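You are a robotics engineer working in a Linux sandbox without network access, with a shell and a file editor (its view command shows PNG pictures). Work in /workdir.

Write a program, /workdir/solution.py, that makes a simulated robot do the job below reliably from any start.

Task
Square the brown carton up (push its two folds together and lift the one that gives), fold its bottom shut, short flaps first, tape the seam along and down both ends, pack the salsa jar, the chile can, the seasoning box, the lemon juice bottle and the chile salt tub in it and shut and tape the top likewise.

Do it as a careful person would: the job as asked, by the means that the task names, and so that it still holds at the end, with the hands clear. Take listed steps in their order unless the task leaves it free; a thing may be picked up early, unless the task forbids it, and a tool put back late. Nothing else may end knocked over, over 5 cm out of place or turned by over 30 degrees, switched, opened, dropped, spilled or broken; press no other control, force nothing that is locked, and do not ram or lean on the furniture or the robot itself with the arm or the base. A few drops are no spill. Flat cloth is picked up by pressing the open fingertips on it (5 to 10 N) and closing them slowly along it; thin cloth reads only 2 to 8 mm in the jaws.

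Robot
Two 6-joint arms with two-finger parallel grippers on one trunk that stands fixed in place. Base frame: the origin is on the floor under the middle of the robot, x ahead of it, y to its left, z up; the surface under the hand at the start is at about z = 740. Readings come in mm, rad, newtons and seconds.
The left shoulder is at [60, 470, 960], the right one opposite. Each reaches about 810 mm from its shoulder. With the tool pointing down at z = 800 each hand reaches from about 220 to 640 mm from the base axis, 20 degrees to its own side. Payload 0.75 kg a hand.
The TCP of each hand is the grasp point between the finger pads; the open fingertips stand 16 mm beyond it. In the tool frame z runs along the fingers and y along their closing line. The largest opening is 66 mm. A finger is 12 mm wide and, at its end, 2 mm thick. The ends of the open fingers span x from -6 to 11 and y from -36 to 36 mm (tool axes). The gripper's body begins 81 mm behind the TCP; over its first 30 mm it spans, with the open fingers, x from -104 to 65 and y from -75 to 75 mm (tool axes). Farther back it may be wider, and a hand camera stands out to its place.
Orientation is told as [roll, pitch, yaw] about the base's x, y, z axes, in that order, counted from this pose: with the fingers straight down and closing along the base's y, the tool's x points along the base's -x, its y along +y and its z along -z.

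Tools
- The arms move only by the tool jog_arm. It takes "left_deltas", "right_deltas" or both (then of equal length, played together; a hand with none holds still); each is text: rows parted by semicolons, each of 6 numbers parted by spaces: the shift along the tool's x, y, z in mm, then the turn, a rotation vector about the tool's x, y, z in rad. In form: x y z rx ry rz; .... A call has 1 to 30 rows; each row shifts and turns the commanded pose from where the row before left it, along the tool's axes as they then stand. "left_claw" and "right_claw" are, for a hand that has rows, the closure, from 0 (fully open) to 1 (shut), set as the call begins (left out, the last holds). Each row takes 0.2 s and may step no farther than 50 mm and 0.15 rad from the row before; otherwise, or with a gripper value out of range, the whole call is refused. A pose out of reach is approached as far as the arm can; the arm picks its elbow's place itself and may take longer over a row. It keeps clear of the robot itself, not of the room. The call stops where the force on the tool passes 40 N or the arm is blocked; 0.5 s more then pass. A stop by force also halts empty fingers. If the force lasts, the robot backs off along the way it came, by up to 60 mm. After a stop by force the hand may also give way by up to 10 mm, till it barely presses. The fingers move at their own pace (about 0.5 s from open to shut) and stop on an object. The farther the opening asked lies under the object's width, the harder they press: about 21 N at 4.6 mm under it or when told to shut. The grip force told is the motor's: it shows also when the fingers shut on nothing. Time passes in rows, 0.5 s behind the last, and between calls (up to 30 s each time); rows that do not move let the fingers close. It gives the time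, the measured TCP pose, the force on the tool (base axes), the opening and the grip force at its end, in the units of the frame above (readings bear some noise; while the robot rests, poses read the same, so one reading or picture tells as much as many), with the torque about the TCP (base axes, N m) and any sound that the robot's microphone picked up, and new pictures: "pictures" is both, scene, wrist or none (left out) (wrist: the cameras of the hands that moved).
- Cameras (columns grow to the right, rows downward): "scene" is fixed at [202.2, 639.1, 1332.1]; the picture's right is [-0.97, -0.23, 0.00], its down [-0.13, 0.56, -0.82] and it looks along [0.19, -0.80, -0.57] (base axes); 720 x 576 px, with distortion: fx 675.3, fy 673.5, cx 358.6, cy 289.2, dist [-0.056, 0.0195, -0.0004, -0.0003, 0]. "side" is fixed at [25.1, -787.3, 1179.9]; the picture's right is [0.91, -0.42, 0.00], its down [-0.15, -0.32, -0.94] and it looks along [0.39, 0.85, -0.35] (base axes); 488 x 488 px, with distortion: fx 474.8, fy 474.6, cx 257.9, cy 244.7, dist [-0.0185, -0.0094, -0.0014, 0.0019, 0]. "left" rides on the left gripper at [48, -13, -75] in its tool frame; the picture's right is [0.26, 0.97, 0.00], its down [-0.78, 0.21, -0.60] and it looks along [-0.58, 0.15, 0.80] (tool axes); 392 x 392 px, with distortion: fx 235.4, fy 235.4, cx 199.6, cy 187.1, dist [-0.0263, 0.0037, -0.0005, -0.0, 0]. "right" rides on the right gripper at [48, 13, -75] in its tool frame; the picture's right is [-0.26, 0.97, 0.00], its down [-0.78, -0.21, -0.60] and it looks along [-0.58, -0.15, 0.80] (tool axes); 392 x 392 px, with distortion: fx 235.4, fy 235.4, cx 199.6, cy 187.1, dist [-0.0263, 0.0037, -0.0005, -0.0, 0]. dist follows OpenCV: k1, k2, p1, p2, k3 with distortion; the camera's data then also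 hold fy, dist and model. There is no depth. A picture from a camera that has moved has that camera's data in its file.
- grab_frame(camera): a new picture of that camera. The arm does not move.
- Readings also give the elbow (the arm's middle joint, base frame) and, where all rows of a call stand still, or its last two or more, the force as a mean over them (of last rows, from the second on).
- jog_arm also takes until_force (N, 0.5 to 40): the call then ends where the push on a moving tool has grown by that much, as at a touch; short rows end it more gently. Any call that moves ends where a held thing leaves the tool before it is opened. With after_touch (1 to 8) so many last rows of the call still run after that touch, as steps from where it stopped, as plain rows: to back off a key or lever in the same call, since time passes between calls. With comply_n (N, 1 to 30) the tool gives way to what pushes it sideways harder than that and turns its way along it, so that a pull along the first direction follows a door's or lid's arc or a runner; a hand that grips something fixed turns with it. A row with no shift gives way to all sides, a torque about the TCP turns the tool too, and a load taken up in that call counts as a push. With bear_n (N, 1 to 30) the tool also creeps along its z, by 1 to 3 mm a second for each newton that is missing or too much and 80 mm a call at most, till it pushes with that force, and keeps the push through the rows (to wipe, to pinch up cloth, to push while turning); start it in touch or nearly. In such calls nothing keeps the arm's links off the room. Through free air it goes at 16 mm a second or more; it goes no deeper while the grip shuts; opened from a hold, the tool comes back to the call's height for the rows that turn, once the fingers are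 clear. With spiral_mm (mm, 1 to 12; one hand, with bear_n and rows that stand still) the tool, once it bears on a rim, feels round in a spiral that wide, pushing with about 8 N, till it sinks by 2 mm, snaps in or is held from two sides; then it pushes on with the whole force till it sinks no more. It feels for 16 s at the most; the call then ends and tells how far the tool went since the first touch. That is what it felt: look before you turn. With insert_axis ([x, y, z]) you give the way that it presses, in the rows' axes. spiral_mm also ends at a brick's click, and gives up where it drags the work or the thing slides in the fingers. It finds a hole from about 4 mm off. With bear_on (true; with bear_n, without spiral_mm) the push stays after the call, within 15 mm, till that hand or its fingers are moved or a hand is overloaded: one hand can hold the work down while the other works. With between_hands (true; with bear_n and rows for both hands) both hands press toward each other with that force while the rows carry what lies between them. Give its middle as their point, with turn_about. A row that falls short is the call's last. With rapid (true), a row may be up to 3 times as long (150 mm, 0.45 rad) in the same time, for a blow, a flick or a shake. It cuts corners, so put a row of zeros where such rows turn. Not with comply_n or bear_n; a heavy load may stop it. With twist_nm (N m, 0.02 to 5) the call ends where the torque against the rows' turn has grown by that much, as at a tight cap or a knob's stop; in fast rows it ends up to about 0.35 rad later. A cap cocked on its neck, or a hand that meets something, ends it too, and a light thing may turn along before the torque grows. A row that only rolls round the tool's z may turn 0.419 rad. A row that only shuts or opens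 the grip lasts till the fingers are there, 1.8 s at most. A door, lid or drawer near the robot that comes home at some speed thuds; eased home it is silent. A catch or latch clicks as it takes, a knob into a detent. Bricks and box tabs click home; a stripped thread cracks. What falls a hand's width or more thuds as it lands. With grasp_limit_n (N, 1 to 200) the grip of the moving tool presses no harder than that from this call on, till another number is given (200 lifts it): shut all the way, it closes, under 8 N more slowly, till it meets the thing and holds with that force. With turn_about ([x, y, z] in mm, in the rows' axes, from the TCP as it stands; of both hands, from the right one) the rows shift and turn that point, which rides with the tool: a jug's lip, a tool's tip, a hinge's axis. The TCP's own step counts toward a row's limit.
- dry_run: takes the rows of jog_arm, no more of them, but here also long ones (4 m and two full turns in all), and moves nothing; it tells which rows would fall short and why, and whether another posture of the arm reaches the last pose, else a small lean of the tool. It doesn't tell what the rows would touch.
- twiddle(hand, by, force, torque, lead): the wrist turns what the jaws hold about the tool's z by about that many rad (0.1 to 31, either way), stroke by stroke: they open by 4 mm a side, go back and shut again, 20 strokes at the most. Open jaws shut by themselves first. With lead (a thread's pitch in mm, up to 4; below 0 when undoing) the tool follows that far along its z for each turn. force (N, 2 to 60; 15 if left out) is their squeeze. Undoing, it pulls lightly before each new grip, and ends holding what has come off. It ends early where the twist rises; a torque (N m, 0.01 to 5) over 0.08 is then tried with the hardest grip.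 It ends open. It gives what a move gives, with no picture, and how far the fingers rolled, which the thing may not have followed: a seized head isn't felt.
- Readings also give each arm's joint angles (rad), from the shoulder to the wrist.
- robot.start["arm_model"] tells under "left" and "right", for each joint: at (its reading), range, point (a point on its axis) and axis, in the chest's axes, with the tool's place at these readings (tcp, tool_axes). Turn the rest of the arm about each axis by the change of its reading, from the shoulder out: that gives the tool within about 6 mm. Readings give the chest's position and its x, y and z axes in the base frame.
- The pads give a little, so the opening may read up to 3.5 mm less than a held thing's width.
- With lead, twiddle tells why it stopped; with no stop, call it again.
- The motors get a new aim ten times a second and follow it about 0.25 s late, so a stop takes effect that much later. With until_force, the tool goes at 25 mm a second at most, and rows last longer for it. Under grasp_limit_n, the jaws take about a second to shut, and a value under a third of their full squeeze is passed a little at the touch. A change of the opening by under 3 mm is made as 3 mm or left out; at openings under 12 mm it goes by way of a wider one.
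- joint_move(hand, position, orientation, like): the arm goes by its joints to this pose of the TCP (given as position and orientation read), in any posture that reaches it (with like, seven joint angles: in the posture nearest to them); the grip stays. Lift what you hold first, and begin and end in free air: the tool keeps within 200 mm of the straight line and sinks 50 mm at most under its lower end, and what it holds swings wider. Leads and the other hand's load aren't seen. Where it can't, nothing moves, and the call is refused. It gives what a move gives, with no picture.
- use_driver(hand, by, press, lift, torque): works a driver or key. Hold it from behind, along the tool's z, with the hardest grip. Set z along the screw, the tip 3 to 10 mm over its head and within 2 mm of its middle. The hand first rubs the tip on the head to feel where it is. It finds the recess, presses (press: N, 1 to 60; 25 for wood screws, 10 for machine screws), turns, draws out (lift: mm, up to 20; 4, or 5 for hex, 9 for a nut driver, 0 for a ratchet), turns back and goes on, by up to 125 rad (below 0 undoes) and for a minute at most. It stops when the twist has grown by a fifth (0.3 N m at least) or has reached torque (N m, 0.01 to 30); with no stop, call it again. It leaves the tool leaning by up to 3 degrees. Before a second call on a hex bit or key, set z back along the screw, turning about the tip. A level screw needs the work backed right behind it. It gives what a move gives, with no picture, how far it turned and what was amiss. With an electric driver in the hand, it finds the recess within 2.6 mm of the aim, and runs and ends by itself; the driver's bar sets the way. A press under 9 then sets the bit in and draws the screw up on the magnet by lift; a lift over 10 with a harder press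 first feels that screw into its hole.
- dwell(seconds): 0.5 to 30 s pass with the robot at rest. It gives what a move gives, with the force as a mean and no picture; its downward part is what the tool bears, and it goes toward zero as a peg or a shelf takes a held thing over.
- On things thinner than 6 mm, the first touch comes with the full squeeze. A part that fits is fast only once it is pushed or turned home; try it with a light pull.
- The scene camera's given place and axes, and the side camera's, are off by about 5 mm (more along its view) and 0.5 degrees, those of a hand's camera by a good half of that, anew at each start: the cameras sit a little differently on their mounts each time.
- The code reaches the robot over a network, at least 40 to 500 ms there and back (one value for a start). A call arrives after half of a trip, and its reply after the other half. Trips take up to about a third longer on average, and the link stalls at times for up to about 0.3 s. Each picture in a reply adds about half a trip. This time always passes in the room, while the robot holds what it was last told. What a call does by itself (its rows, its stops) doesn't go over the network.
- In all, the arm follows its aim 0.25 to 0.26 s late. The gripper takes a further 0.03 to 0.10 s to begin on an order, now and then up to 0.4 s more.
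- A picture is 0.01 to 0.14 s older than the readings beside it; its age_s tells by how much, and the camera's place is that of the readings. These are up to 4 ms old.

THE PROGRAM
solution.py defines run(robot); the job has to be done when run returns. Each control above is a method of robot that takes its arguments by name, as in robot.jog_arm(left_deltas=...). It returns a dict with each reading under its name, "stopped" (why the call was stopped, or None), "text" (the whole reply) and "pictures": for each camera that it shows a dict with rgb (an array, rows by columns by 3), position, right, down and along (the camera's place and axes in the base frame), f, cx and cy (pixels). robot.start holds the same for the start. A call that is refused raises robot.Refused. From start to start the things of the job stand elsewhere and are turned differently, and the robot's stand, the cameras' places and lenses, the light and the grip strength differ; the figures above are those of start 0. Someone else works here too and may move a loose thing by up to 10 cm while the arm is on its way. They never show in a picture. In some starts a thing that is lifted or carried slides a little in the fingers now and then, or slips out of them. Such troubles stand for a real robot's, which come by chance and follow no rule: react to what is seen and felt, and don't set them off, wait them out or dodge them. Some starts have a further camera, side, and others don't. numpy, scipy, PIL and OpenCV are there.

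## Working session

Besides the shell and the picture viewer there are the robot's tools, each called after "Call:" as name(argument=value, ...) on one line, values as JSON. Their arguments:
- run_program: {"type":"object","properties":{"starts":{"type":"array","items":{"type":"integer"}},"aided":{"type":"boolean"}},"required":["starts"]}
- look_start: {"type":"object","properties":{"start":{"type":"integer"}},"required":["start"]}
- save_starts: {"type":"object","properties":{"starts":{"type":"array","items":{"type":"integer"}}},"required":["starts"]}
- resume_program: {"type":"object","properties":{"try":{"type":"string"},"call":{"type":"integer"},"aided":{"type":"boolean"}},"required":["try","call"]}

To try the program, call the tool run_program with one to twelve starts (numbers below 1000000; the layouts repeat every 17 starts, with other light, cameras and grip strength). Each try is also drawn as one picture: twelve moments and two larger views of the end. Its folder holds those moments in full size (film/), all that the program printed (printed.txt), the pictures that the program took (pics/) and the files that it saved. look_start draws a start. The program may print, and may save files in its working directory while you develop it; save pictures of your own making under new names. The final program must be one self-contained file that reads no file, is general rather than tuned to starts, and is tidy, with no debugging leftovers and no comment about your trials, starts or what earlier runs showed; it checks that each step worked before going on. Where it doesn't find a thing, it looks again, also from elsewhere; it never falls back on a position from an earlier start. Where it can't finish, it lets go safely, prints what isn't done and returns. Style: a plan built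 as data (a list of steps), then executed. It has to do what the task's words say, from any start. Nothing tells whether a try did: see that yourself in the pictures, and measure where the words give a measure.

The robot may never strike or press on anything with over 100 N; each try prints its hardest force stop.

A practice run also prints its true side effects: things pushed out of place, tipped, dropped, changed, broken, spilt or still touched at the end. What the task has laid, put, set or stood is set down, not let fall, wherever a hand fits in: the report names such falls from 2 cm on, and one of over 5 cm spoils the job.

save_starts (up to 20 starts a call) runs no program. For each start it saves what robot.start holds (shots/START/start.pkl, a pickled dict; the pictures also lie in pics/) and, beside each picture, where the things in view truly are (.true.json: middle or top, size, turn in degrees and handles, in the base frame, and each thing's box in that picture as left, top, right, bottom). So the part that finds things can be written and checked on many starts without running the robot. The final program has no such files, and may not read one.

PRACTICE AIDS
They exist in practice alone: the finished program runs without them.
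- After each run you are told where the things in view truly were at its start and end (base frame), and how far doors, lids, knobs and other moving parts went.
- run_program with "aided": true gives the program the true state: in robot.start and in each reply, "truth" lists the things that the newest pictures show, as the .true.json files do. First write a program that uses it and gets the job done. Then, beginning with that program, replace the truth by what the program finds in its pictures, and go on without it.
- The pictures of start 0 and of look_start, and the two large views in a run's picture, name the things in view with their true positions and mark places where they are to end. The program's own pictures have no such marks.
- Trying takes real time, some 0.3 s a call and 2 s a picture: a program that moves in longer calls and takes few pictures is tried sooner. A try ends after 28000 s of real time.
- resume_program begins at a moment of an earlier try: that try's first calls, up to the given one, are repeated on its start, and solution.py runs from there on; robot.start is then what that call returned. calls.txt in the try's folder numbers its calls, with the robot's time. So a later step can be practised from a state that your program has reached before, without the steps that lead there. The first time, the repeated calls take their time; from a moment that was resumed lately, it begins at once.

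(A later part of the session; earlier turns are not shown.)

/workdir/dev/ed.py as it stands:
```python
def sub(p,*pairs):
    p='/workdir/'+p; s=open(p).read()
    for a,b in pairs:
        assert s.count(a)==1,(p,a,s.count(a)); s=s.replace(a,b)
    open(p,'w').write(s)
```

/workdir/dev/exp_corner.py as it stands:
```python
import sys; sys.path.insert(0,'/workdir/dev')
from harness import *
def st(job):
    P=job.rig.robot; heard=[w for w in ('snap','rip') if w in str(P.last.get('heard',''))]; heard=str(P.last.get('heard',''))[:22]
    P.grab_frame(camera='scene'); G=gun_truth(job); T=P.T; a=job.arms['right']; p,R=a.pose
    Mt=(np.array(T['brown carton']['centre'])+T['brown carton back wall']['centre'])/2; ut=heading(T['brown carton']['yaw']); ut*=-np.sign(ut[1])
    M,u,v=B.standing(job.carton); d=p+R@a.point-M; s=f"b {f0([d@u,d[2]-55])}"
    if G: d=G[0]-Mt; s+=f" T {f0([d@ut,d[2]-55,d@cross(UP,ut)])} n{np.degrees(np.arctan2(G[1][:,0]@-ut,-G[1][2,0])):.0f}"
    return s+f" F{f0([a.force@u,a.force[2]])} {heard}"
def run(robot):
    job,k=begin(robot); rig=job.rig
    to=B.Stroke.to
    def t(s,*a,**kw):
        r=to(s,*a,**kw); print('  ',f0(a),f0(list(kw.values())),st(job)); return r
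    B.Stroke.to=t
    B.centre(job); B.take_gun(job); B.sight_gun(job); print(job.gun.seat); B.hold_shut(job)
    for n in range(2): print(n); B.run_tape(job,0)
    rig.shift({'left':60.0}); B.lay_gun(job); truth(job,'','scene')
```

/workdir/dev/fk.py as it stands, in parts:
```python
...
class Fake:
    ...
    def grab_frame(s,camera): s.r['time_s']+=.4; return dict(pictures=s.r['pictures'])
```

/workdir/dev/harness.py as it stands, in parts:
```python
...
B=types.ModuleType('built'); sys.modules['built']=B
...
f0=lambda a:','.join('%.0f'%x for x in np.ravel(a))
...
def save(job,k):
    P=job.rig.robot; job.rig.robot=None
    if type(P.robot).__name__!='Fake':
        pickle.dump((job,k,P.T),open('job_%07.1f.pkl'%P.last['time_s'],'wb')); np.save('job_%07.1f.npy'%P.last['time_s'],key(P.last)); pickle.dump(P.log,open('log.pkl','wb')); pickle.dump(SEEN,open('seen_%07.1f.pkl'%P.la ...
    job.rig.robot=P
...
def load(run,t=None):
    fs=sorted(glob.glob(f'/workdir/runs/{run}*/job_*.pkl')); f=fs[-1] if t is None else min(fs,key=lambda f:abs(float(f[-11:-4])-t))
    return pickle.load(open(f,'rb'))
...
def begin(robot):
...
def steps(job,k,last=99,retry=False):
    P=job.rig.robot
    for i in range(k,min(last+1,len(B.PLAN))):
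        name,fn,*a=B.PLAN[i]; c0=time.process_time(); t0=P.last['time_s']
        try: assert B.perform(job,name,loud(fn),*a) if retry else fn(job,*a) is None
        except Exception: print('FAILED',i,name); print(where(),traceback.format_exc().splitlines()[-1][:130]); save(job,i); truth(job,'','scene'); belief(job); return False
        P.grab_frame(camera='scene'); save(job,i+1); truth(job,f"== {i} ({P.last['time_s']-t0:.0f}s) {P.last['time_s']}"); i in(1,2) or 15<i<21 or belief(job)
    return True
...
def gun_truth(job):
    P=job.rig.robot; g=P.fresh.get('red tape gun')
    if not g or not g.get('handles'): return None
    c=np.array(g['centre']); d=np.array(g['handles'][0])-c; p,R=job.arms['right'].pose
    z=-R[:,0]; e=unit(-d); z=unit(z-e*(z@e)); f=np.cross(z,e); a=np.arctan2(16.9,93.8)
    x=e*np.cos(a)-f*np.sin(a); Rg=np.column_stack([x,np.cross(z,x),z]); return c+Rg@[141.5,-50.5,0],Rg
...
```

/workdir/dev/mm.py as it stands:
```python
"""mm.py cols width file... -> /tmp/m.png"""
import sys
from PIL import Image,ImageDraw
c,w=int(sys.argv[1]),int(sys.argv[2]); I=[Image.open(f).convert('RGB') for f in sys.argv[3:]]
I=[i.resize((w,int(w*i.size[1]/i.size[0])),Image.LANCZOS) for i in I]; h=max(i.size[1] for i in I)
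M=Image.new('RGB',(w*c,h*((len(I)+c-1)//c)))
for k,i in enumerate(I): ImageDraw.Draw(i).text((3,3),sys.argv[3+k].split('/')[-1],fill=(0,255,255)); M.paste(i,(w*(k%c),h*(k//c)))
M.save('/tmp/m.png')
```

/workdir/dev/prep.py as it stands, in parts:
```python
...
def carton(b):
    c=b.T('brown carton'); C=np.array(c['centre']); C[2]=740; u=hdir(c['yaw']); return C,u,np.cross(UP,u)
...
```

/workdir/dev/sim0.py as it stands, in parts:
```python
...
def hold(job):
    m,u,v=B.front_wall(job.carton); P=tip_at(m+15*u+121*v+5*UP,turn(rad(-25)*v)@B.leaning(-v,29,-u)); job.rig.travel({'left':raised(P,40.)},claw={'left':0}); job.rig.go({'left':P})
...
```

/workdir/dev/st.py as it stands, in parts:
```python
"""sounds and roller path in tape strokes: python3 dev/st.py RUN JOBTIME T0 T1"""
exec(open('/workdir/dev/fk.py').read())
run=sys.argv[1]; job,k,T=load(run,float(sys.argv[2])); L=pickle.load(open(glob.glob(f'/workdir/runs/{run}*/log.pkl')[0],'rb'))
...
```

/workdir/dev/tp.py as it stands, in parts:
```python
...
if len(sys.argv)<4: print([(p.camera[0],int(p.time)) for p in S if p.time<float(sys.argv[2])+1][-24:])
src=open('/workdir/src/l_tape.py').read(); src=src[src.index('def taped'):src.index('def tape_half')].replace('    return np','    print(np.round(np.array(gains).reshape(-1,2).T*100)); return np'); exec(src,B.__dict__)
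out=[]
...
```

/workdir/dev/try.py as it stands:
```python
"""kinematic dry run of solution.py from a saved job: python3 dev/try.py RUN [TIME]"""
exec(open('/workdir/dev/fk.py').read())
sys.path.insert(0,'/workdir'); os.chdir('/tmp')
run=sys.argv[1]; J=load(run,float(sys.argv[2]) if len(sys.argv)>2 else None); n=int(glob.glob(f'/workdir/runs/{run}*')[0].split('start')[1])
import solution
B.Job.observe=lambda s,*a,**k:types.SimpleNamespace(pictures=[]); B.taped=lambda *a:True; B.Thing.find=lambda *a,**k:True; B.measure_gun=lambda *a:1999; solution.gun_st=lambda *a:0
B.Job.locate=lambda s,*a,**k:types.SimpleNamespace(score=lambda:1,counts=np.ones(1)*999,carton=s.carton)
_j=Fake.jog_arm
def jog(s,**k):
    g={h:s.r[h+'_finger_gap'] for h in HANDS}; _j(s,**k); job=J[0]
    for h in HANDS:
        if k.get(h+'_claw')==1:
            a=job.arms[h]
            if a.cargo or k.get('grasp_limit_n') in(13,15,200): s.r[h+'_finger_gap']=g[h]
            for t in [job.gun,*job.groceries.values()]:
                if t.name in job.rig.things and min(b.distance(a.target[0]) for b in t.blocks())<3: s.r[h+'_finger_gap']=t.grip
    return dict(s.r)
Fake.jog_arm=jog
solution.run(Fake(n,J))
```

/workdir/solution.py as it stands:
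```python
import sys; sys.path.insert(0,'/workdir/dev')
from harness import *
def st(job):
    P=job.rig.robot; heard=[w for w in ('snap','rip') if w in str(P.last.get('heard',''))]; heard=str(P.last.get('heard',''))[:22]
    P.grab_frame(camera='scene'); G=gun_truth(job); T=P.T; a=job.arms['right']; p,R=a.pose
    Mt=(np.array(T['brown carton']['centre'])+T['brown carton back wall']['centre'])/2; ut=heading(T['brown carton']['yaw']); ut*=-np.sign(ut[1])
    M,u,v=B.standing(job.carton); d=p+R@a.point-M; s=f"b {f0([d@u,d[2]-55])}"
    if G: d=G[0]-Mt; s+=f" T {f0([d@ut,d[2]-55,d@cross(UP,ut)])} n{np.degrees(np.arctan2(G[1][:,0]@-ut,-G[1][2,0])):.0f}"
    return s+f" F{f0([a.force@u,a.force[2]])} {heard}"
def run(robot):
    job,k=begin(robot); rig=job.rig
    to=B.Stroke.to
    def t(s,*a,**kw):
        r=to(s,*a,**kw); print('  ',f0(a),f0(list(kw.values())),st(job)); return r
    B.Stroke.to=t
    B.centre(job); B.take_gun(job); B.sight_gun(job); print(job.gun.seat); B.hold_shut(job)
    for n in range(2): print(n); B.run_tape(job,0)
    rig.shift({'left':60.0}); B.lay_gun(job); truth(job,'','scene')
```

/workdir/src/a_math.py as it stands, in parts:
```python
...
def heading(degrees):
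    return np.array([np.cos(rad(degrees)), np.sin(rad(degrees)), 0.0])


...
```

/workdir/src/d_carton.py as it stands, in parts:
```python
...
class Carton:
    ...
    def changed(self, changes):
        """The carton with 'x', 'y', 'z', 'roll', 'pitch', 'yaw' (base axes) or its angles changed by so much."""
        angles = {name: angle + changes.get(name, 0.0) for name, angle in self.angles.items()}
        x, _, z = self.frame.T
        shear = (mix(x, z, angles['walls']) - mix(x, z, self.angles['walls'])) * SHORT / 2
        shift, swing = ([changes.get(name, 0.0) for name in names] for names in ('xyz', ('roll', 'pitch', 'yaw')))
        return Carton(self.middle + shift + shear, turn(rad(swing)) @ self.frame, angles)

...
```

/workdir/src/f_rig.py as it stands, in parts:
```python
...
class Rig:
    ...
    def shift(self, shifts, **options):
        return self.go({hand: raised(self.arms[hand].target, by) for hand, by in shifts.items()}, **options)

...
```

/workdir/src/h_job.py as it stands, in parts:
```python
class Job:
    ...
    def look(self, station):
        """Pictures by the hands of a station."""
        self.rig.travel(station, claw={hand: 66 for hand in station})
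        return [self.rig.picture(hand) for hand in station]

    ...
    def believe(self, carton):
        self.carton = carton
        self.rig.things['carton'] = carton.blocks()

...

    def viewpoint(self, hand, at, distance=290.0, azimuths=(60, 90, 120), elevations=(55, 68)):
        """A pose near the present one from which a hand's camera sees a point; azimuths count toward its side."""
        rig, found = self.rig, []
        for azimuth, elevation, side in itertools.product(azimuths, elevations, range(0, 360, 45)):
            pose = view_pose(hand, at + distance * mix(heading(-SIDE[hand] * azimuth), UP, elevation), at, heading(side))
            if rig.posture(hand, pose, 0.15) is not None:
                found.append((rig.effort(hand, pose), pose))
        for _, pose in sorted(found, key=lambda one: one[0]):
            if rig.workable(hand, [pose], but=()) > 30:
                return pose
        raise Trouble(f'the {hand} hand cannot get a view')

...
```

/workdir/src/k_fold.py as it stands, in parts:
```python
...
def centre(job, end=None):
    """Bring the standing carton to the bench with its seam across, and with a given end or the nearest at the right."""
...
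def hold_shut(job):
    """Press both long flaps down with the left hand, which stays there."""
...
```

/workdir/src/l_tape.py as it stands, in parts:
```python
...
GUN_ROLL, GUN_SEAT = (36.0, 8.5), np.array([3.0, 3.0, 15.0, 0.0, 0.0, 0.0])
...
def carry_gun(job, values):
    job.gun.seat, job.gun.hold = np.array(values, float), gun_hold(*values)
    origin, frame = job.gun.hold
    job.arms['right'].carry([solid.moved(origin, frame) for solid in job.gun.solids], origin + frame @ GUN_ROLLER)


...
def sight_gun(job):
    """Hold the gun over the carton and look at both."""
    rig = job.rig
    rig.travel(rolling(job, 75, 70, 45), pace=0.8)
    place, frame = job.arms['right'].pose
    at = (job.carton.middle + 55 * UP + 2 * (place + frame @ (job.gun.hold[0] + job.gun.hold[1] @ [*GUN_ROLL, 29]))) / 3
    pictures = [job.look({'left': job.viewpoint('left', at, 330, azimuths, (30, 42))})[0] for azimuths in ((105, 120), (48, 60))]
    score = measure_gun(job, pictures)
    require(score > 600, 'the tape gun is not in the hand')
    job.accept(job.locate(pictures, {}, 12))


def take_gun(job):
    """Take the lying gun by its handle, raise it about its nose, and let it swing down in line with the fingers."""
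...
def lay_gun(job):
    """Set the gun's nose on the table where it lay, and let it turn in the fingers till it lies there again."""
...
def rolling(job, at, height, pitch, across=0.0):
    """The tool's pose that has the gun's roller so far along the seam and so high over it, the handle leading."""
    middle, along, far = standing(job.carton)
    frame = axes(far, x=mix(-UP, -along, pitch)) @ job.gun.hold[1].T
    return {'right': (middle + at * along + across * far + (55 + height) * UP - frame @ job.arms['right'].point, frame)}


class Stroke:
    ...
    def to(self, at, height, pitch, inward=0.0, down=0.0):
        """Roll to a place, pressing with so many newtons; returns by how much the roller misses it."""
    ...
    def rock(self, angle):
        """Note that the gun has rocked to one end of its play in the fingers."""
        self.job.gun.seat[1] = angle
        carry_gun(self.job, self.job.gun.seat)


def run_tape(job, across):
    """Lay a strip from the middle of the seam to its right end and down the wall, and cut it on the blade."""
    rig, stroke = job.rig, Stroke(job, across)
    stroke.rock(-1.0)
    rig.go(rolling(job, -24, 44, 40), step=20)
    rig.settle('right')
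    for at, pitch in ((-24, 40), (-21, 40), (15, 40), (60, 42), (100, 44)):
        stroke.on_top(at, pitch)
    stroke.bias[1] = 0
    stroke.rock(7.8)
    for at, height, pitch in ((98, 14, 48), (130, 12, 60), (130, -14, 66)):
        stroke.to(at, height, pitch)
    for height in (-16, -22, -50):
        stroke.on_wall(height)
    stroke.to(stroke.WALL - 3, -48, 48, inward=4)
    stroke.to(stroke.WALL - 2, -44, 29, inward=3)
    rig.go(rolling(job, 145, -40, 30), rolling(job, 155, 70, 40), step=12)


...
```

View /tmp/m.png

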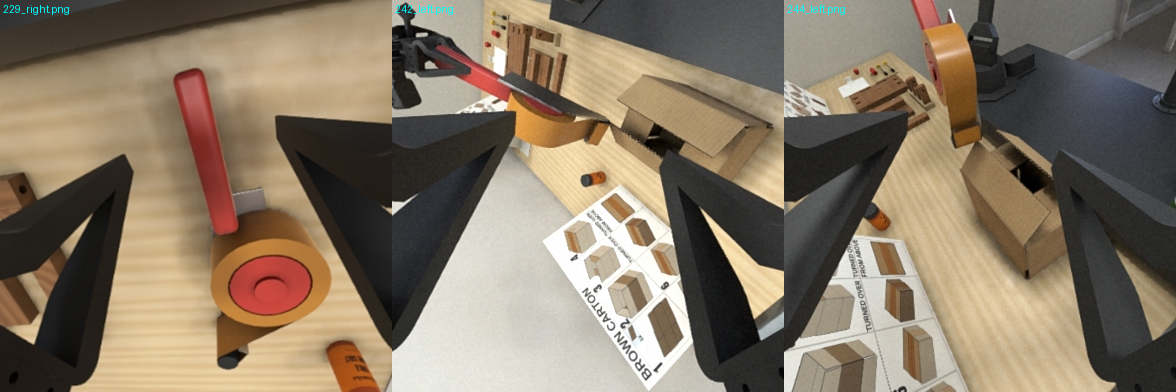

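```bash
cd /workdir && python3 - <<'EOF'
s=open('dev/exp_corner.py').read()
a=s.index('    B.centre(job)')
s=s[:a]+'''    mg=B.measure_gun
    def m(job,pics):
        sc=mg(job,pics); P=rig.robot; P.grab_frame(camera='scene'); G=gun_truth(job); a=job.arms['right']; p,R=a.pose
        print('score %.0f'%sc,job.gun.seat,'gap',a.gap,'roller',(a.point),'true',None if not G else (G[0]-p)@R); save(job,k); return sc
    B.measure_gun=m
    B.centre(job)
    for n in range(3):
        B.take_gun(job)
        try: B.sight_gun(job)
        except B.Trouble as e: print(e); continue_=1
        else:
            if n!=1:
                B.hold_shut(job); B.run_tape(job,0); rig.shift({'left':60.0})
        B.lay_gun(job); print('laid',job.gun.foot,job.gun.yaw)
'''
open('solution.py','w').write(s)
EOF
```

```text
(no output)
```

Call:
resume_program(try="104_start0", call=190, aided=true)

```text
start 0: the program ran to its end; ended at 534 s after 139 calls; force stops 0; side effects: kit salsa is still touched; kit chiles is still touched; kit mix is still touched; kit juice is still touched; picture: runs/107_start0/film.png
truly, at the start (base frame, mm): brown carton middle [344.0, -85.0, 742.0], turned -122.0 degrees; salsa jar middle [342.0, 190.0, 778.0], turned 100.0 degrees; brown carton inside top [304.0, -60.0, 813.0], turned -122.0 degrees; chile can middle [251.0, 164.0, 770.0], turned -148.0 degrees; seasoning box middle [386.0, 105.0, 779.0], turned 142.0 degrees; lemon juice bottle middle [493.0, 44.0, 782.0], turned 34.0 degrees; chile salt tub middle [582.0, -267.0, 781.0], turned -111.0 degrees; brown carton back top flap middle [346.0, -251.0, 751.0], turned to 0.0 degrees (shut 90.0, open 0.0); brown carton back wall middle [271.0, -204.0, 751.0],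 turned to 178.0 degrees (shut 90.0, open 0.0); brown carton right top flap middle [324.0, -279.0, 744.0], turned to -0.0 degrees (shut 90.0, open 0.0); brown carton front top flap middle [420.0, -132.0, 742.0], turned to 0.0 degrees (shut 90.0, open 0.0); brown carton right wall middle [252.0, -234.0, 744.0], turned to 2.0 degrees (shut 90.0, open 0.0); red tape gun middle [356.0, -383.0, 769.0], turned 5.0 degrees; brown carton left top flap middle [435.0, -100.0, 748.0], turned to 0.0 degrees (shut 90.0, open 0.0); brown carton left wall middle [363.0, -55.0, 748.0], turned to 2.0 degrees (shut 90.0, open 0.0); brown carton back bottom flap middle [195.0, -157.0, 751.0], turned to 0.0 degrees (shut 90.0, open 0.0)
truly, at the end (base frame, mm): brown carton middle [228.0, -9.0, 864.0], turned -91.0 degrees; salsa jar middle [105.0, 300.0, 871.0], turned -20.0 degrees; brown carton inside top [299.0, -10.0, 911.0], turned -91.0 degrees; chile can middle [103.0, 195.0, 863.0], turned -178.0 degrees; seasoning box middle [16.0, 196.0, 872.0], turned 112.0 degrees; lemon juice bottle middle [-74.0, 194.0, 875.0], turned -146.0 degrees; chile salt tub middle [582.0, -267.0, 781.0], turned -111.0 degrees; brown carton left bottom flap middle [300.0, 61.0, 913.0], turned to 90.0 degrees (shut 90.0, open 0.0); brown carton front bottom flap middle [263.0, -9.0, 917.0], turned to 90.3 degrees (shut 90.0, open 0.0); brown carton back bottom flap middle [336.0, -12.0, 917.0], turned to 90.3 degrees (shut 90.0, open 0.0); brown carton left wall middle [301.0, 96.0, 864.0], turned to 89.2 degrees (shut 90.0, open 0.0); red tape gun middle [360.0, -383.0, 769.0], turned 4.0 degrees; brown carton back wall middle [371.0, -12.0, 864.0], turned to 90.8 degrees (shut 90.0, open 0.0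); brown carton right bottom flap middle [299.0, -82.0, 913.0], turned to 90.0 degrees (shut 90.0, open 0.0); brown carton left top flap middle [301.0, 96.0, 779.0], turned to 0.2 degrees (shut 90.0, open 0.0); brown carton right wall middle [298.0, -117.0, 864.0], turned to 89.2 degrees (shut 90.0, open 0.0)
truly, parts that move: brown carton back top flap turns from 90 (shut) to 0 (open) degrees: 0 at the start, 0 to 0.7 on the way, 0.7 at the end; brown carton back wall turns from 90 (shut) to 0 (open) degrees: 178 at the start, 90.8 to 178 on the way, 90.8 at the end; brown carton right top flap turns from 90 (shut) to 0 (open) degrees: -0 at the start, -0 to -0 on the way, 0 at the end; brown carton front top flap turns from 90 (shut) to 0 (open) degrees: 0 at the start, -3.6 to 1.2 on the way, -3.6 at the end; brown carton right wall turns from 90 (shut) to 0 (open) degrees: 2 at the start, 2 to 89.2 on the way, 89.2 at the end; brown carton left top flap turns from 90 (shut) to 0 (open) degrees: 0 at the start, 0 to 0.2 on the way, 0.2 at the end; brown carton left wall turns from 90 (shut) to 0 (open) degrees: 2 at the start, 2 to 89.2 on the way, 89.2 at the end; brown carton back bottom flap turns from 90 (shut) to 0 (open) degrees: 0 at the start, 0 to 90.3 on the way, 90.3 at the end
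state 104_start0/job_00316.1.npy 0.0
score 699 [-8.2  4.9 14.9  1.5 -3.5  5.2] gap 21.8 roller [-36.6 -49.  244.1] true [-33.1 -35.9 246.9]
   -24,12,40 8 b -24,12 T -18,12,-9 n41 F-5,9 rip
   -21,12,40 8 b -21,10 T -18,12,-7 n42 F-3,3 
   15,12,40 8 b 16,7 T 14,12,-4 n42 F-7,5 rip
   60,12,42 8 b 62,5 T 59,12,-4 n45 F-6,5 rip, rip
   100,12,44 8 b 102,4 T 95,13,-4 n48 F-4,4 rip
   98,14,48  b 101,12 T 85,30,-3 n55 F-2,-1 
   130,12,60  b 133,9 T 122,27,-2 n66 F-2,-1 
   130,-14,66  b 133,-19 T 126,-3,-4 n71 F0,-0 
   113,-16,66 8 b 118,-20 T 122,-22,-6 n66 F12,-5 rip
   113,-22,66 8 b 117,-25 T 120,-29,-6 n66 F12,1 
   113,-50,66 8 b 115,-53 T 122,-59,-6 n65 F11,1 rip
   118,-48,48 4 b 115,-48 T 121,-52,-15 n48 F5,-10 
   119,-44,29 3 b 119,-46 T 127,-48,-13 n29 F7,-10 snap
laid [ 361.  -384.6  740. ] 4.0
score 940 [-7.7  2.2  9.9  0.8 -4.   0.8] gap 21.8 roller [-35.  -42.  241.7] true [-32.7 -34.9 246.6]
laid [ 362.5 -383.6  740. ] 5.0
score 1417 [-6.4  3.4 10.7  0.8 -5.2  2.2] gap 21.8 roller [-30.9 -45.4 242.2] true [-29.4 -36.8 246.5]
   -24,12,40 8 b -24,14 T -20,11,-9 n40 F-4,8 rip
   -21,12,40 8 b -21,13 T -20,11,-10 n40 F-6,4 
   15,12,40 8 b 16,13 T 16,12,-7 n41 F-7,4 rip
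   60,12,42 8 b 62,13 T 62,11,-4 n42 F-5,5 rip, rip
   100,12,44 8 b 103,13 T 103,11,-1 n44 F-3,4 rip
   98,14,48  b 100,16 T 79,33,-3 n55 F-2,-2 
   130,12,60  b 133,9 T 118,27,-5 n65 F-2,-0 
   130,-14,66  b 132,-17 T 120,2,-7 n71 F2,0 
   113,-16,66 8 b 121,-8 T 112,7,1 n71 F21,4 
   113,-22,66 8 b 120,-10 T 112,6,3 n72 F20,6 
   113,-50,66 8 b 106,-40 T 87,12,-11 n82 F1,4 
   118,-48,48 4 b 96,-32 T 61,13,-8 n65 F2,-4 rip, rip
   119,-44,29 3 b 84,-19 T 38,13,-10 n48 F1,1 rip
laid [ 363.  -386.6  740. ] 4.0
```

```bash
cd /workdir
cat > /tmp/e.py <<'EOF'
exec(open('/workdir/dev/ed.py').read())
sub('src/l_tape.py',
('''    stroke.rock(7.8)
    for at, height, pitch in ((98, 14, 48), (130, 12, 60), (130, -14, 66)):
        stroke.to(at, height, pitch)
    for height in (-16, -22, -50):
''','''    stroke.rock(3.5)
    for at, height, pitch in ((96, 15, 48), (134, 13, 60), (134, -22, 66)):
        stroke.to(at, height, pitch)
    stroke.rock(7.8)
    for height in (-31, -35, -50):
'''),
('''    at = (job.carton.middle + 55 * UP + 2 * (place + frame @ (job.gun.hold[0] + job.gun.hold[1] @ [*GUN_ROLL, 29]))) / 3
    pictures = [job.look({'left': job.viewpoint('left', at, 330, azimuths, (30, 42))})[0] for azimuths in ((105, 120), (48, 60))]
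''','''    at = place + frame @ (job.gun.hold[0] + job.gun.hold[1] @ [*GUN_ROLL, 29])
    views = [job.viewpoint('left', at, 350, azimuths, (25, 37), (150, 180, 210)) for azimuths in ((105, 120), (48, 60))]
    pictures = [job.look({'left': pose})[0] for pose in views]
'''),('score > 600','score > 300'))
sub('src/h_job.py',
('elevations=(55, 68)):','elevations=(55, 68), sides=range(0, 360, 45)):'),
('''azimuths count toward its side."""''','''azimuths count toward its side.

        The sides tell where on the hand the camera is; at 180 the picture stands upright.
        """'''),
('itertools.product(azimuths, elevations, range(0, 360, 45))','itertools.product(azimuths, elevations, sides)'),
('at, heading(side))\n            if rig.posture','at, heading(side - SIDE[hand] * azimuth))\n            if rig.posture'))
EOF
python3 /tmp/e.py; cat > /tmp/r.py <<'EOF'
exec(open('/workdir/dev/fk.py').read())
for run,t in (('104_start0',316),('101_start7',1e4)):
    job,k,T=load(run,t); print(run,k,job.carton.middle)
    B.carry_gun(job,B.GUN_SEAT); rig=job.rig; rig.things.pop('tape gun',None)
    for dx in (-28,0,28):
      for dy in (-58,0,58):
        c=job.carton; job.believe(c.changed({'x':312+dx-c.middle[0],'y':dy-c.middle[1]}))
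        place,frame=B.rolling(job,75,70,45)['right']; at=place + frame @ (job.gun.hold[0] + job.gun.hold[1] @ [*B.GUN_ROLL, 29]); o=[]
        for az in (105,120,48,60):
            n=''
            for el in (25,37):
                for side in (150,180,210):
                    try: job.viewpoint('left',at,350,(az,),(el,),(side,)); n+='+'
                    except B.Trouble: n+='.'
            o.append(n)
        print(dx,dy,f0(at),o); job.believe(c)
EOF
timeout 200 python3 /tmp/r.py
```

```text
104_start0 11 [296.  -35.5 863.5]
-28 -58 277,-166,1105 ['+.++.+', '.++.++', '......', '.++...']
-28 0 277,-108,1105 ['++++.+', '.+++++', '......', '.++...']
-28 58 277,-50,1105 ['++++++', '.+++++', '......', '.++...']
0 -58 305,-166,1105 ['++++.+', '.+++++', '......', '......']
0 0 305,-108,1105 ['++++++', '++++++', '......', '.++...']
0 58 305,-50,1105 ['++++++', '++++++', '......', '.++...']
28 -58 333,-166,1105 ['++++++', '++++++', '......', '......']
28 0 333,-108,1105 ['++++++', '++++++', '......', '......']
28 58 333,-50,1105 ['++.+++', '++++++', '......', '......']
101_start7 25 [312.   0. 797.]
-28 -58 281,-166,1038 ['++++.+', '+++.++', '......', '.++..+']
-28 0 281,-108,1038 ['++++++', '.++.++', '......', '+++.++']
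-28 58 281,-50,1038 ['++++++', '.+++++', '......', '.++.++']
0 -58 309,-166,1038 ['++++++', '.+++++', '......', '.++...']
0 0 309,-108,1038 ['++++++', '++++++', '......', '.++...']
0 58 309,-50,1038 ['++.+++', '++++++', '......', '.++..+']
28 -58 337,-166,1038 ['++++++', '++++++', '......', '..+...']
28 0 337,-108,1038 ['++++++', '++++++', '......', '..+...']
28 58 337,-50,1038 ['++.++.', '++++++', '......', '..+...']
```

```bash
cd /workdir && cat > /tmp/e.py <<'EOF'
exec(open('/workdir/dev/ed.py').read())
sub('src/l_tape.py',
('''    views = [job.viewpoint('left', at, 350, azimuths, (25, 37), (150, 180, 210)) for azimuths in ((105, 120), (48, 60))]
    pictures = [job.look({'left': pose})[0] for pose in views]
''','''    pictures = job.look({'left': job.viewpoint('left', at, 350, (108, 120), (25, 37), (150, 180, 210))})
    pictures += job.look({'left': job.viewpoint('left', at + (job.carton.middle - at) / 5, 330, (48, 60), (25, 37), range(120, 300, 30))})
'''))
s=open('/tmp/r.py').read()
s=s[:s.index('        for az in')]+'''        for az in (48,60):
            n=''
            for el in (25,37):
                for side in range(120,300,30):
                    try: job.viewpoint('left',at+(job.carton.middle-at)/5,330,(az,),(el,),(side,)); n+='+'
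                    except B.Trouble: n+='.'
            o.append(n)
        print(dx,dy,f0(at),o); job.believe(c)
'''
open('/tmp/r.py','w').write(s)
EOF
python3 /tmp/e.py; timeout 200 python3 /tmp/r.py
```

```text
104_start0 11 [296.  -35.5 863.5]
-28 -58 277,-166,1105 ['............', '.+++.....+..']
-28 0 277,-108,1105 ['............', '.+++....++.+']
-28 58 277,-50,1105 ['...+........', '..++....++.+']
0 -58 305,-166,1105 ['............', '..++.+......']
0 0 305,-108,1105 ['............', '..++.....+..']
0 58 305,-50,1105 ['............', '..++....++.+']
28 -58 333,-166,1105 ['............', '...+.+......']
28 0 333,-108,1105 ['............', '..++........']
28 58 333,-50,1105 ['............', '..++........']
101_start7 25 [312.   0. 797.]
-28 -58 281,-166,1038 ['...+........', '..+++...++.+']
-28 0 281,-108,1038 ['...+........', '..+++..+++..']
-28 58 281,-50,1038 ['...++....+..', '..+++..++++.']
0 -58 309,-166,1038 ['............', '..+++...++.+']
0 0 309,-108,1038 ['............', '..+++...++..']
0 58 309,-50,1038 ['............', '..+++...+++.']
28 -58 337,-166,1038 ['............', '...+.....+..']
28 0 337,-108,1038 ['............', '...++...++.+']
28 58 337,-50,1038 ['............', '...++...+++.']
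```

```bash
cd /workdir && sed -i 's/330, (48, 60), (25, 37)/330, (58, 68), (25, 37)/' src/l_tape.py && cat > solution.py <<'EOF'
import sys; sys.path.insert(0,'/workdir/dev')
from harness import *
def run(robot):
    job,k=begin(robot)
    steps(job,k,retry=True)
EOF
cp solution.py dev/full.py; cat >> dev/harness.py <<'EOF'
_mg=B.measure_gun
def _measure(job,pics):
    sc=_mg(job,pics)
    if sc<800 or np.abs((job.gun.seat-B.GUN_SEAT)/[14,9,12,3,7,5]).max()>1: print('  gun %.0f'%sc,f0(job.gun.seat))
    return sc
B.measure_gun=_measure
EOF
timeout 300 python3 dev/try.py 104_start0 316 2>&1 | tail -8
```

```text
== 23 (16s) 432.79999999999984 t=433 
   b 240,-2,797 y90 a=88 BT=50 FT=50 LT=86 RT=86
== 24 (84s) 517.1999999999997 t=517 
   b 240,-2,797 y90 a=88 BT=90 FT=90 LT=91 RT=91
== 25 (34s) 550.9999999999994 t=551 
   b 384,2,797 y-90 a=88 BT=90 FT=90 LT=91 RT=91
== 26 (86s) 637.1999999999989 t=637 
   b 384,2,797 y-90 a=88 BT=90 FT=90 LT=91 RT=91
```

Call:
run_program(starts=[2,3], aided=true)

```text
start 2: the program ran to its end; ended at 286 s after 186 calls; force stops 0; side effects: kit salsa is still touched; kit mix is still touched; picture: runs/108_start2/film.png
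truly, at the start (base frame, mm): brown carton middle [353.0, 27.0, 742.0], turned -124.0 degrees; salsa jar middle [289.0, 231.0, 778.0], turned -88.0 degrees; brown carton inside top [314.0, 53.0, 813.0], turned -124.0 degrees; chile can middle [496.0, 304.0, 770.0], turned 64.0 degrees; seasoning box middle [411.0, 231.0, 779.0], turned 68.0 degrees; lemon juice bottle middle [545.0, -6.0, 782.0], turned -122.0 degrees; chile salt tub middle [498.0, -131.0, 781.0], turned -167.0 degrees; brown carton back top flap middle [348.0, -139.0, 751.0], turned to 0.0 degrees (shut 90.0, open 0.0); brown carton back wall middle [274.0, -89.0, 751.0], turned to 178.0 degrees (shut 90.0, open 0.0); brown carton front top flap middle [426.0, -23.0, 742.0], turned to 0.0 degrees (shut 90.0, open 0.0); brown carton right top flap middle [325.0, -166.0, 744.0], turned to -0.0 degrees (shut 90.0, open 0.0); brown carton left top flap middle [443.0, 8.0, 748.0], turned to 0.0 degrees (shut 90.0, open 0.0); brown carton left wall middle [372.0, 56.0, 748.0], turned to 2.0 degrees (shut 90.0, open 0.0); brown carton back bottom flap middle [201.0, -40.0, 751.0], turned to 0.0 degrees (shut 90.0, open 0.0); brown carton front bottom flap middle [279.0, 76.0, 742.0], turned to 0.0 degrees (shut 90.0, open 0.0); brown carton left bottom flap middle [302.0, 103.0, 748.0], turned to 0.0 degrees (shut 90.0, open 0.0)
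truly, at the end (base frame, mm): brown carton middle [275.0, -42.0, 864.0], turned -47.0 degrees; salsa jar middle [107.0, 263.0, 871.0], turned -149.0 degrees; brown carton inside top [327.0, 7.0, 911.0], turned -47.0 degrees; chile can middle [496.0, 304.0, 770.0], turned 64.0 degrees; seasoning box middle [18.0, 194.0, 872.0], turned 128.0 degrees; lemon juice bottle middle [545.0, -6.0, 782.0], turned -122.0 degrees; chile salt tub middle [498.0, -131.0, 781.0], turned -168.0 degrees; brown carton right bottom flap middle [415.0, -95.0, 949.0], turned to 2.2 degrees (shut 90.0, open 0.0); brown carton left bottom flap middle [270.0, 59.0, 949.0], turned to 1.2 degrees (shut 90.0, open 0.0); brown carton front bottom flap middle [275.0, -42.0, 953.0], turned to -1.0 degrees (shut 90.0, open 0.0); red tape gun middle [356.0, -283.0, 769.0], turned 5.0 degrees; brown carton right wall middle [416.0, -96.0, 864.0], turned to 65.2 degrees (shut 90.0, open 0.0); brown carton left wall middle [270.0, 60.0, 864.0], turned to 65.2 degrees (shut 90.0, open 0.0); tall press post middle [230.0, -581.0, 790.0], turned -90.0 degrees; brown carton back bottom flap middle [411.0, 6.0, 953.0], turned to -1.5 degrees (shut 90.0, open 0.0); press lever middle [399.0, -513.0, 751.0], turned -90.0 degrees
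truly, parts that move: brown carton back top flap turns from 90 (shut) to 0 (open) degrees: 0 at the start, -4.4 to 1.3 on the way, 1.3 at the end; brown carton back wall turns from 90 (shut) to 0 (open) degrees: 178 at the start, 45 to 178 on the way, 114.8 at the end; brown carton front top flap turns from 90 (shut) to 0 (open) degrees: 0 at the start, 0 to 1.4 on the way, 1.4 at the end; brown carton right top flap turns from 90 (shut) to 0 (open) degrees: -0 at the start, -0 to -0 on the way, -0 at the end; brown carton left top flap turns from 90 (shut) to 0 (open) degrees: 0 at the start, 0 to 0.6 on the way, 0.4 at the end; brown carton left wall turns from 90 (shut) to 0 (open) degrees: 2 at the start, 2 to 135 on the way, 65.2 at the end; brown carton back bottom flap turns from 90 (shut) to 0 (open) degrees: 0 at the start, -14.6 to 0.7 on the way, -1.5 at the end; brown carton front bottom flap turns from 90 (shut) to 0 (open) degrees: 0 at the start, -1.4 to 0.4 on the way, -1 at the end
== 0 (42s) 42.0 t=42 C 353,27,742 y-124 t0 a=2
   b 348,26,742 y-124 a=2 
== 1 (0s) 42.0 t=42 C 353,27,742 y-124 t0 a=2
== 2 (48s) 90.5 t=90 C 353,27,742 y-124 t0 a=2
== 3 (25s) 115.9 t=116 C 316,137,742 y-92 t0 a=2
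   b 312,136,742 y-92 a=2 
== 4 (32s) 147.4 t=147 C 321,137,742 y-93 t0 a=16
   b 317,137,742 y-93 a=16 
== 5 (20s) 167.9 t=168 C 326,153,742 y-93 t0 a=40
   b 322,153,742 y-93 a=40 
== 6 (23s) 191.2 t=191 C 329,175,742 y-92 t0 a=80
   b 325,175,742 y-92 a=81 
== 7 (22s) 212.9 t=213 C 245,-27,864 y-90 t90 a=77
   b 240,-27,864 y-90 a=77 
  fit t=233 0.20 n577 False
  fit t=235 0.32 n1829 False
  !! k_fold:143, in fold_short_flaps / h_job:76, in observe / 
  !! t=235 C 275,-42,864 y-47 t90 a=65
   b 240,-42,864 y-90 a=89 LB=94 RB=94
Trouble in the step "fold the short bottom flaps": the carton is not where it should be
  fit t=249 0.39 n1032 False
  fit t=254 0.38 n2119 False
Trouble in the step "fold the short bottom flaps": the carton is not where it should be
  fit t=268 0.39 n1030 False
  fit t=273 0.39 n2094 False
Trouble in the step "fold the short bottom flaps": the carton is not where it should be
FAILED 8 fold the short bottom flaps
 AssertionError
 t=286 C 275,-42,864 y-47 t90 a=65
   b 240,-42,864 y-90 a=89 LB=94 RB=94

start 3: the program ran to its end; ended at 282 s after 192 calls; force stops 1, the hardest at 40 N; side effects: kit salsa is still touched; kit mix is still touched; picture: runs/108_start3/film.png
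truly, at the start (base frame, mm): brown carton middle [404.0, 55.0, 742.0], turned -89.0 degrees; salsa jar middle [427.0, 267.0, 778.0], turned -60.0 degrees; brown carton inside top [357.0, 54.0, 813.0], turned -89.0 degrees; chile can middle [629.0, 299.0, 770.0], turned -127.0 degrees; seasoning box middle [587.0, 184.0, 779.0], turned -15.0 degrees; lemon juice bottle middle [598.0, 68.0, 782.0], turned 70.0 degrees; chile salt tub middle [601.0, -116.0, 781.0], turned -91.0 degrees; brown carton back bottom flap middle [317.0, -87.0, 751.0], turned to 0.0 degrees (shut 90.0, open 0.0); brown carton right bottom flap middle [322.0, -122.0, 744.0], turned to -0.0 degrees (shut 90.0, open 0.0); brown carton back wall middle [406.0, -85.0, 751.0], turned to 178.0 degrees (shut 90.0, open 0.0); brown carton front bottom flap middle [315.0, 53.0, 742.0], turned to 0.0 degrees (shut 90.0, open 0.0); brown carton right wall middle [407.0, -121.0, 744.0], turned to 2.0 degrees (shut 90.0, open 0.0); brown carton left bottom flap middle [318.0, 88.0, 748.0], turned to 0.0 degrees (shut 90.0, open 0.0); brown carton left wall middle [403.0, 90.0, 748.0], turned to 2.0 degrees (shut 90.0, open 0.0); brown carton back top flap middle [495.0, -84.0, 751.0], turned to 0.0 degrees (shut 90.0, open 0.0); red tape gun middle [406.0, -283.0, 769.0], turned 5.0 degrees
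truly, at the end (base frame, mm): brown carton middle [260.0, -38.0, 864.0], turned -79.0 degrees; salsa jar middle [112.0, 260.0, 871.0], turned -90.0 degrees; brown carton inside top [330.0, -25.0, 911.0], turned -79.0 degrees; chile can middle [629.0, 299.0, 770.0], turned -127.0 degrees; seasoning box middle [19.0, 192.0, 872.0], turned 44.0 degrees; lemon juice bottle middle [598.0, 68.0, 782.0], turned 70.0 degrees; chile salt tub middle [601.0, -116.0, 781.0], turned -91.0 degrees; brown carton right bottom flap middle [345.0, -97.0, 916.0], turned to 86.2 degrees (shut 90.0, open 0.0); brown carton right wall middle [351.0, -133.0, 864.0], turned to 87.6 degrees (shut 90.0, open 0.0); brown carton front bottom flap middle [252.0, -40.0, 952.0], turned to -13.0 degrees (shut 90.0, open 0.0); brown carton left wall middle [311.0, 77.0, 864.0], turned to 87.6 degrees (shut 90.0, open 0.0); brown carton left bottom flap middle [316.0, 42.0, 917.0], turned to 84.5 degrees (shut 90.0, open 0.0); red tape gun middle [406.0, -283.0, 769.0], turned 5.0 degrees; brown carton right top flap middle [351.0, -134.0, 779.0], turned to -1.4 degrees (shut 90.0, open 0.0); brown carton back bottom flap middle [409.0, -16.0, 952.0], turned to -12.5 degrees (shut 90.0, open 0.0); tall press post middle [280.0, -581.0, 790.0], turned -90.0 degrees
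truly, parts that move: brown carton back bottom flap turns from 90 (shut) to 0 (open) degrees: 0 at the start, -27.1 to 0.4 on the way, -12.5 at the end; brown carton right bottom flap turns from 90 (shut) to 0 (open) degrees: -0 at the start, -0 to 161.6 on the way, 86.2 at the end; brown carton back wall turns from 90 (shut) to 0 (open) degrees: 178 at the start, 45 to 178 on the way, 92.4 at the end; brown carton front bottom flap turns from 90 (shut) to 0 (open) degrees: 0 at the start, -27.7 to 0.3 on the way, -13 at the end; brown carton right wall turns from 90 (shut) to 0 (open) degrees: 2 at the start, 2 to 135 on the way, 87.6 at the end; brown carton left bottom flap turns from 90 (shut) to 0 (open) degrees: 0 at the start, 0 to 161.3 on the way, 84.5 at the end; brown carton left wall turns from 90 (shut) to 0 (open) degrees: 2 at the start, 2 to 135 on the way, 87.6 at the end; brown carton back top flap turns from 90 (shut) to 0 (open) degrees: 0 at the start, 0 to 8.3 on the way, 1 at the end
== 0 (38s) 37.5 t=38 C 404,55,742 y-89 t0 a=2
   b 402,55,742 y-89 a=2 
== 1 (0s) 37.5 t=38 C 404,55,742 y-89 t0 a=2
== 2 (49s) 86.8 t=87 C 404,55,742 y-89 t0 a=2
== 3 (26s) 112.4 t=112 C 315,140,742 y-88 t0 a=2
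   b 312,139,742 y-88 a=2 
== 4 (26s) 138.7 t=139 C 320,145,742 y-89 t0 a=15
   b 317,143,742 y-88 a=15 
== 5 (19s) 157.3 t=157 C 321,155,742 y-88 t0 a=42
   b 318,154,742 y-88 a=42 
== 6 (21s) 178.4 t=178 C 323,178,742 y-88 t0 a=78
   b 320,177,742 y-88 a=78 
== 7 (20s) 198.7 t=199 C 243,-15,864 y-91 t90 a=71
   b 236,-16,864 y-90 a=72 
  STOP 208.0 stopped in row 23 (right hand): the force on the tool passed its limit at 40 N (the readings are from after the stop); the commanded pose is now the m
  !! k_fold:136, in fold_short_flaps / f_rig:173, in go / f_rig:140, in play / 
  !! t=208 C 259,-28,864 y-79 t91 a=72 BB=-27 FB=-28 LB=61 RB=60
   b 236,-16,864 y-90 a=72 
Trouble in the step "fold the short bottom flaps": the arm was stopped: stopped in row 23 (right hand): the force on the tool passed its limit at 40 N (the readings are from after the stop); the commanded pose is now the measured one
== 8 (41s) 239.4 t=239 C 260,-38,864 y-79 t90 a=88 BB=-12 FB=-13 LB=84 RB=86
   b 258,-39,864 y-79 a=88 BB=-13 FB=-13 LB=83 RB=85
  !! k_fold:178, in start_long_flaps / f_rig:172, in go / 
  !! t=244 C 260,-38,864 y-79 t90 a=88 BB=-12 FB=-13 LB=84 RB=86
   b 258,-39,864 y-79 a=88 BB=-13 FB=-13 LB=83 RB=85
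Trouble in the step "start the long bottom flaps": a pose is out of reach
  !! k_fold:178, in start_long_flaps / f_rig:172, in go / 
  !! t=260 C 260,-38,864 y-79 t90 a=88 BB=-12 FB=-13 LB=84 RB=86
   b 259,-40,864 y-79 a=88 BB=-13 FB=-13 LB=83 RB=85
Trouble in the step "start the long bottom flaps": a pose is out of reach
  !! k_fold:178, in start_long_flaps / f_rig:172, in go / 
  !! t=274 C 260,-38,864 y-79 t90 a=88 BB=-12 FB=-13 LB=84 RB=86
   b 258,-40,864 y-79 a=88 BB=-13 FB=-13 LB=83 RB=85
Trouble in the step "start the long bottom flaps": a pose is out of reach
FAILED 9 start the long bottom flaps
 AssertionError
 t=281 C 260,-38,864 y-79 t90 a=88 BB=-12 FB=-13 LB=84 RB=86
   b 258,-40,864 y-79 a=88 BB=-13 FB=-13 LB=83 RB=85
```

```bash
cd /workdir; cat dev/lg.py; timeout 100 python3 dev/lg.py 108_start2 212 231; timeout 100 python3 dev/lg.py 108_start3 198 209; ls runs/108_start2/film runs/108_start2/pics | tail -42 | tr '\n' ' '
```

```text
"""true tip places from a run's log: python3 dev/lg.py RUN_start T0 T1"""
exec(open('/workdir/dev/fk.py').read())
run=sys.argv[1]; job,k,T=load(run); L=pickle.load(open(glob.glob(f'/workdir/runs/{run}*/log.pkl')[0],'rb'))
for n,kw,r in L:
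    if 'time_s' in r and float(sys.argv[2])<=r['time_s']<=float(sys.argv[3]):
        o=f"{r['time_s']:.1f} {n[:4]}"
        if n=='grab_frame':
            c=[t for t in r.get('truth') or [] if t['name']==(sys.argv[4] if len(sys.argv)>4 else 'brown carton')]; o+=f" {kw['camera']} "+(f"{f0(c[0]['centre'])} y{c[0]['yaw']:.0f}" if c else '')
        for h in HANDS:
            if h+'_deltas' in kw:
                a=job.arms[h]; a.note(r); o+=f" |{h[0]}{kw[h+'_deltas'].count(';')+1} "+(f"{f0(a.tip())}" if a.gap<20 else f"{f0(a.tip(-a.gap/2-1))} / {f0(a.tip(a.gap/2+1))}")+f" F{f0(a.force)} g{a.gap:.0f}"
        print(o)
212.9 jog_ |l6 302,89,1114 / 301,142,1071 F-8,7,-4 g66 |r6 333,-124,1126 / 286,-171,1110 F3,3,-4 g66
217.7 jog_ |l14 309,88,1014 / 310,144,975 F8,-8,0 g66 |r14 309,-229,981 / 309,-173,1020 F10,5,1 g66
223.0 jog_ |l23 314,6,915 / 315,65,882 F2,-0,30 g66 |r23 308,-167,852 / 309,-106,881 F1,0,5 g66
224.4 jog_ |l1 316,29,888 / 316,79,863 F2,-1,3 g54 |r1 308,-167,854 / 309,-117,878 F8,6,-3 g54
225.9 jog_ |l1 314,37,884 / 313,76,864 F6,-8,3 g42 |r1 308,-167,858 / 308,-128,877 F8,8,-3 g42
227.3 jog_ |l1 314,50,880 / 313,77,867 F7,-9,3 g29 |r1 308,-167,861 / 308,-139,874 F7,8,-3 g29
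228.6 jog_ |l3 313,22,881 / 313,83,852 F-7,11,-1 g66 |r3 311,-171,852 / 312,-110,881 F-6,-9,2 g66
198.7 jog_ |l6 304,90,1106 / 303,144,1064 F-6,7,-3 g66 |r6 332,-127,1126 / 285,-173,1111 F2,1,-5 g66
202.9 jog_ |l14 304,93,1015 / 304,149,976 F7,-6,1 g66 |r14 304,-220,980 / 304,-164,1019 F9,6,1 g66
208.0 jog_ |l23 325,20,941 / 322,79,907 F-1,2,-1 g66 |r23 331,-152,905 / 332,-93,940 F-4,-6,2 g66
175_right.json 175_right.png 176_scene.json 176_scene.png 177_side.json 177_side.png 178_scene.json 178_scene.png 184_left.json 184_left.png 185_right.json 185_right.png 186_scene.json 186_scene.png 187_side.json 187_side.png 189_left.json 189_left.png 190_right.json 190_right.png 191_scene.json 191_scene.png 192_side.json 192_side.png 199_left.json 199_left.png 200_right.json 200_right.png 201_scene.json 201_scene.png 202_side.json 202_side.png 204_left.json 204_left.png 205_right.json 205_right.png 206_scene.json 206_scene.png 207_side.json 207_side.png 212_scene.json 212_scene.png 
```

```bash
cd /workdir && grep -h -E "^== (6|7|8) " runs/10[34]_start*/printed.txt runs/08[01]*/printed.txt | cut -c1-110; grep -n "212.9\|198.7" runs/108_start[23]/calls.txt; python3 dev/mm.py 3 500 $(ls runs/108_start2/film/*.png | sed -n '9,11p')
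```

```text
== 6 (24s) 238.9 t=239 C 323,117,742 y-89 t0 a=81
== 7 (21s) 259.7 t=260 C 244,-17,864 y-90 t90 a=75
== 8 (21s) 280.4 t=280 C 234,-33,864 y-88 t90 a=88 LB=84 RB=87
== 6 (22s) 194.5 t=194 C 333,119,742 y-88 t0 a=82
== 7 (20s) 214.8 t=215 C 245,-27,864 y-90 t90 a=79
== 8 (18s) 233.2 t=233 C 237,-38,864 y-89 t90 a=87 LB=82 RB=86
== 6 square the carton up (29s, cpu 1) t=256.8 t=257 C 317,146,742 y-86 t0 a=84 |r tip 309,-25,1034 d-2,-2,3 F
== 7 stand the carton bottom up (26s, cpu 1) t=282.9 t=283 C 246,-33,864 y-90 t90 a=82 |r tip 309,-148,1119 d-
== 8 fold the short bottom flaps (27s, cpu 1) t=309.5 t=310 C 241,-43,864 y-89 t90 a=88 LB=93 RB=93 |r tip 251
runs/108_start2/calls.txt:128:128 198.7 s jog_arm
runs/108_start2/calls.txt:134:134 212.9 s jog_arm
runs/108_start3/calls.txt:133:133 198.7 s jog_arm
runs/108_start3/calls.txt:141:141 212.9 s jog_arm
```

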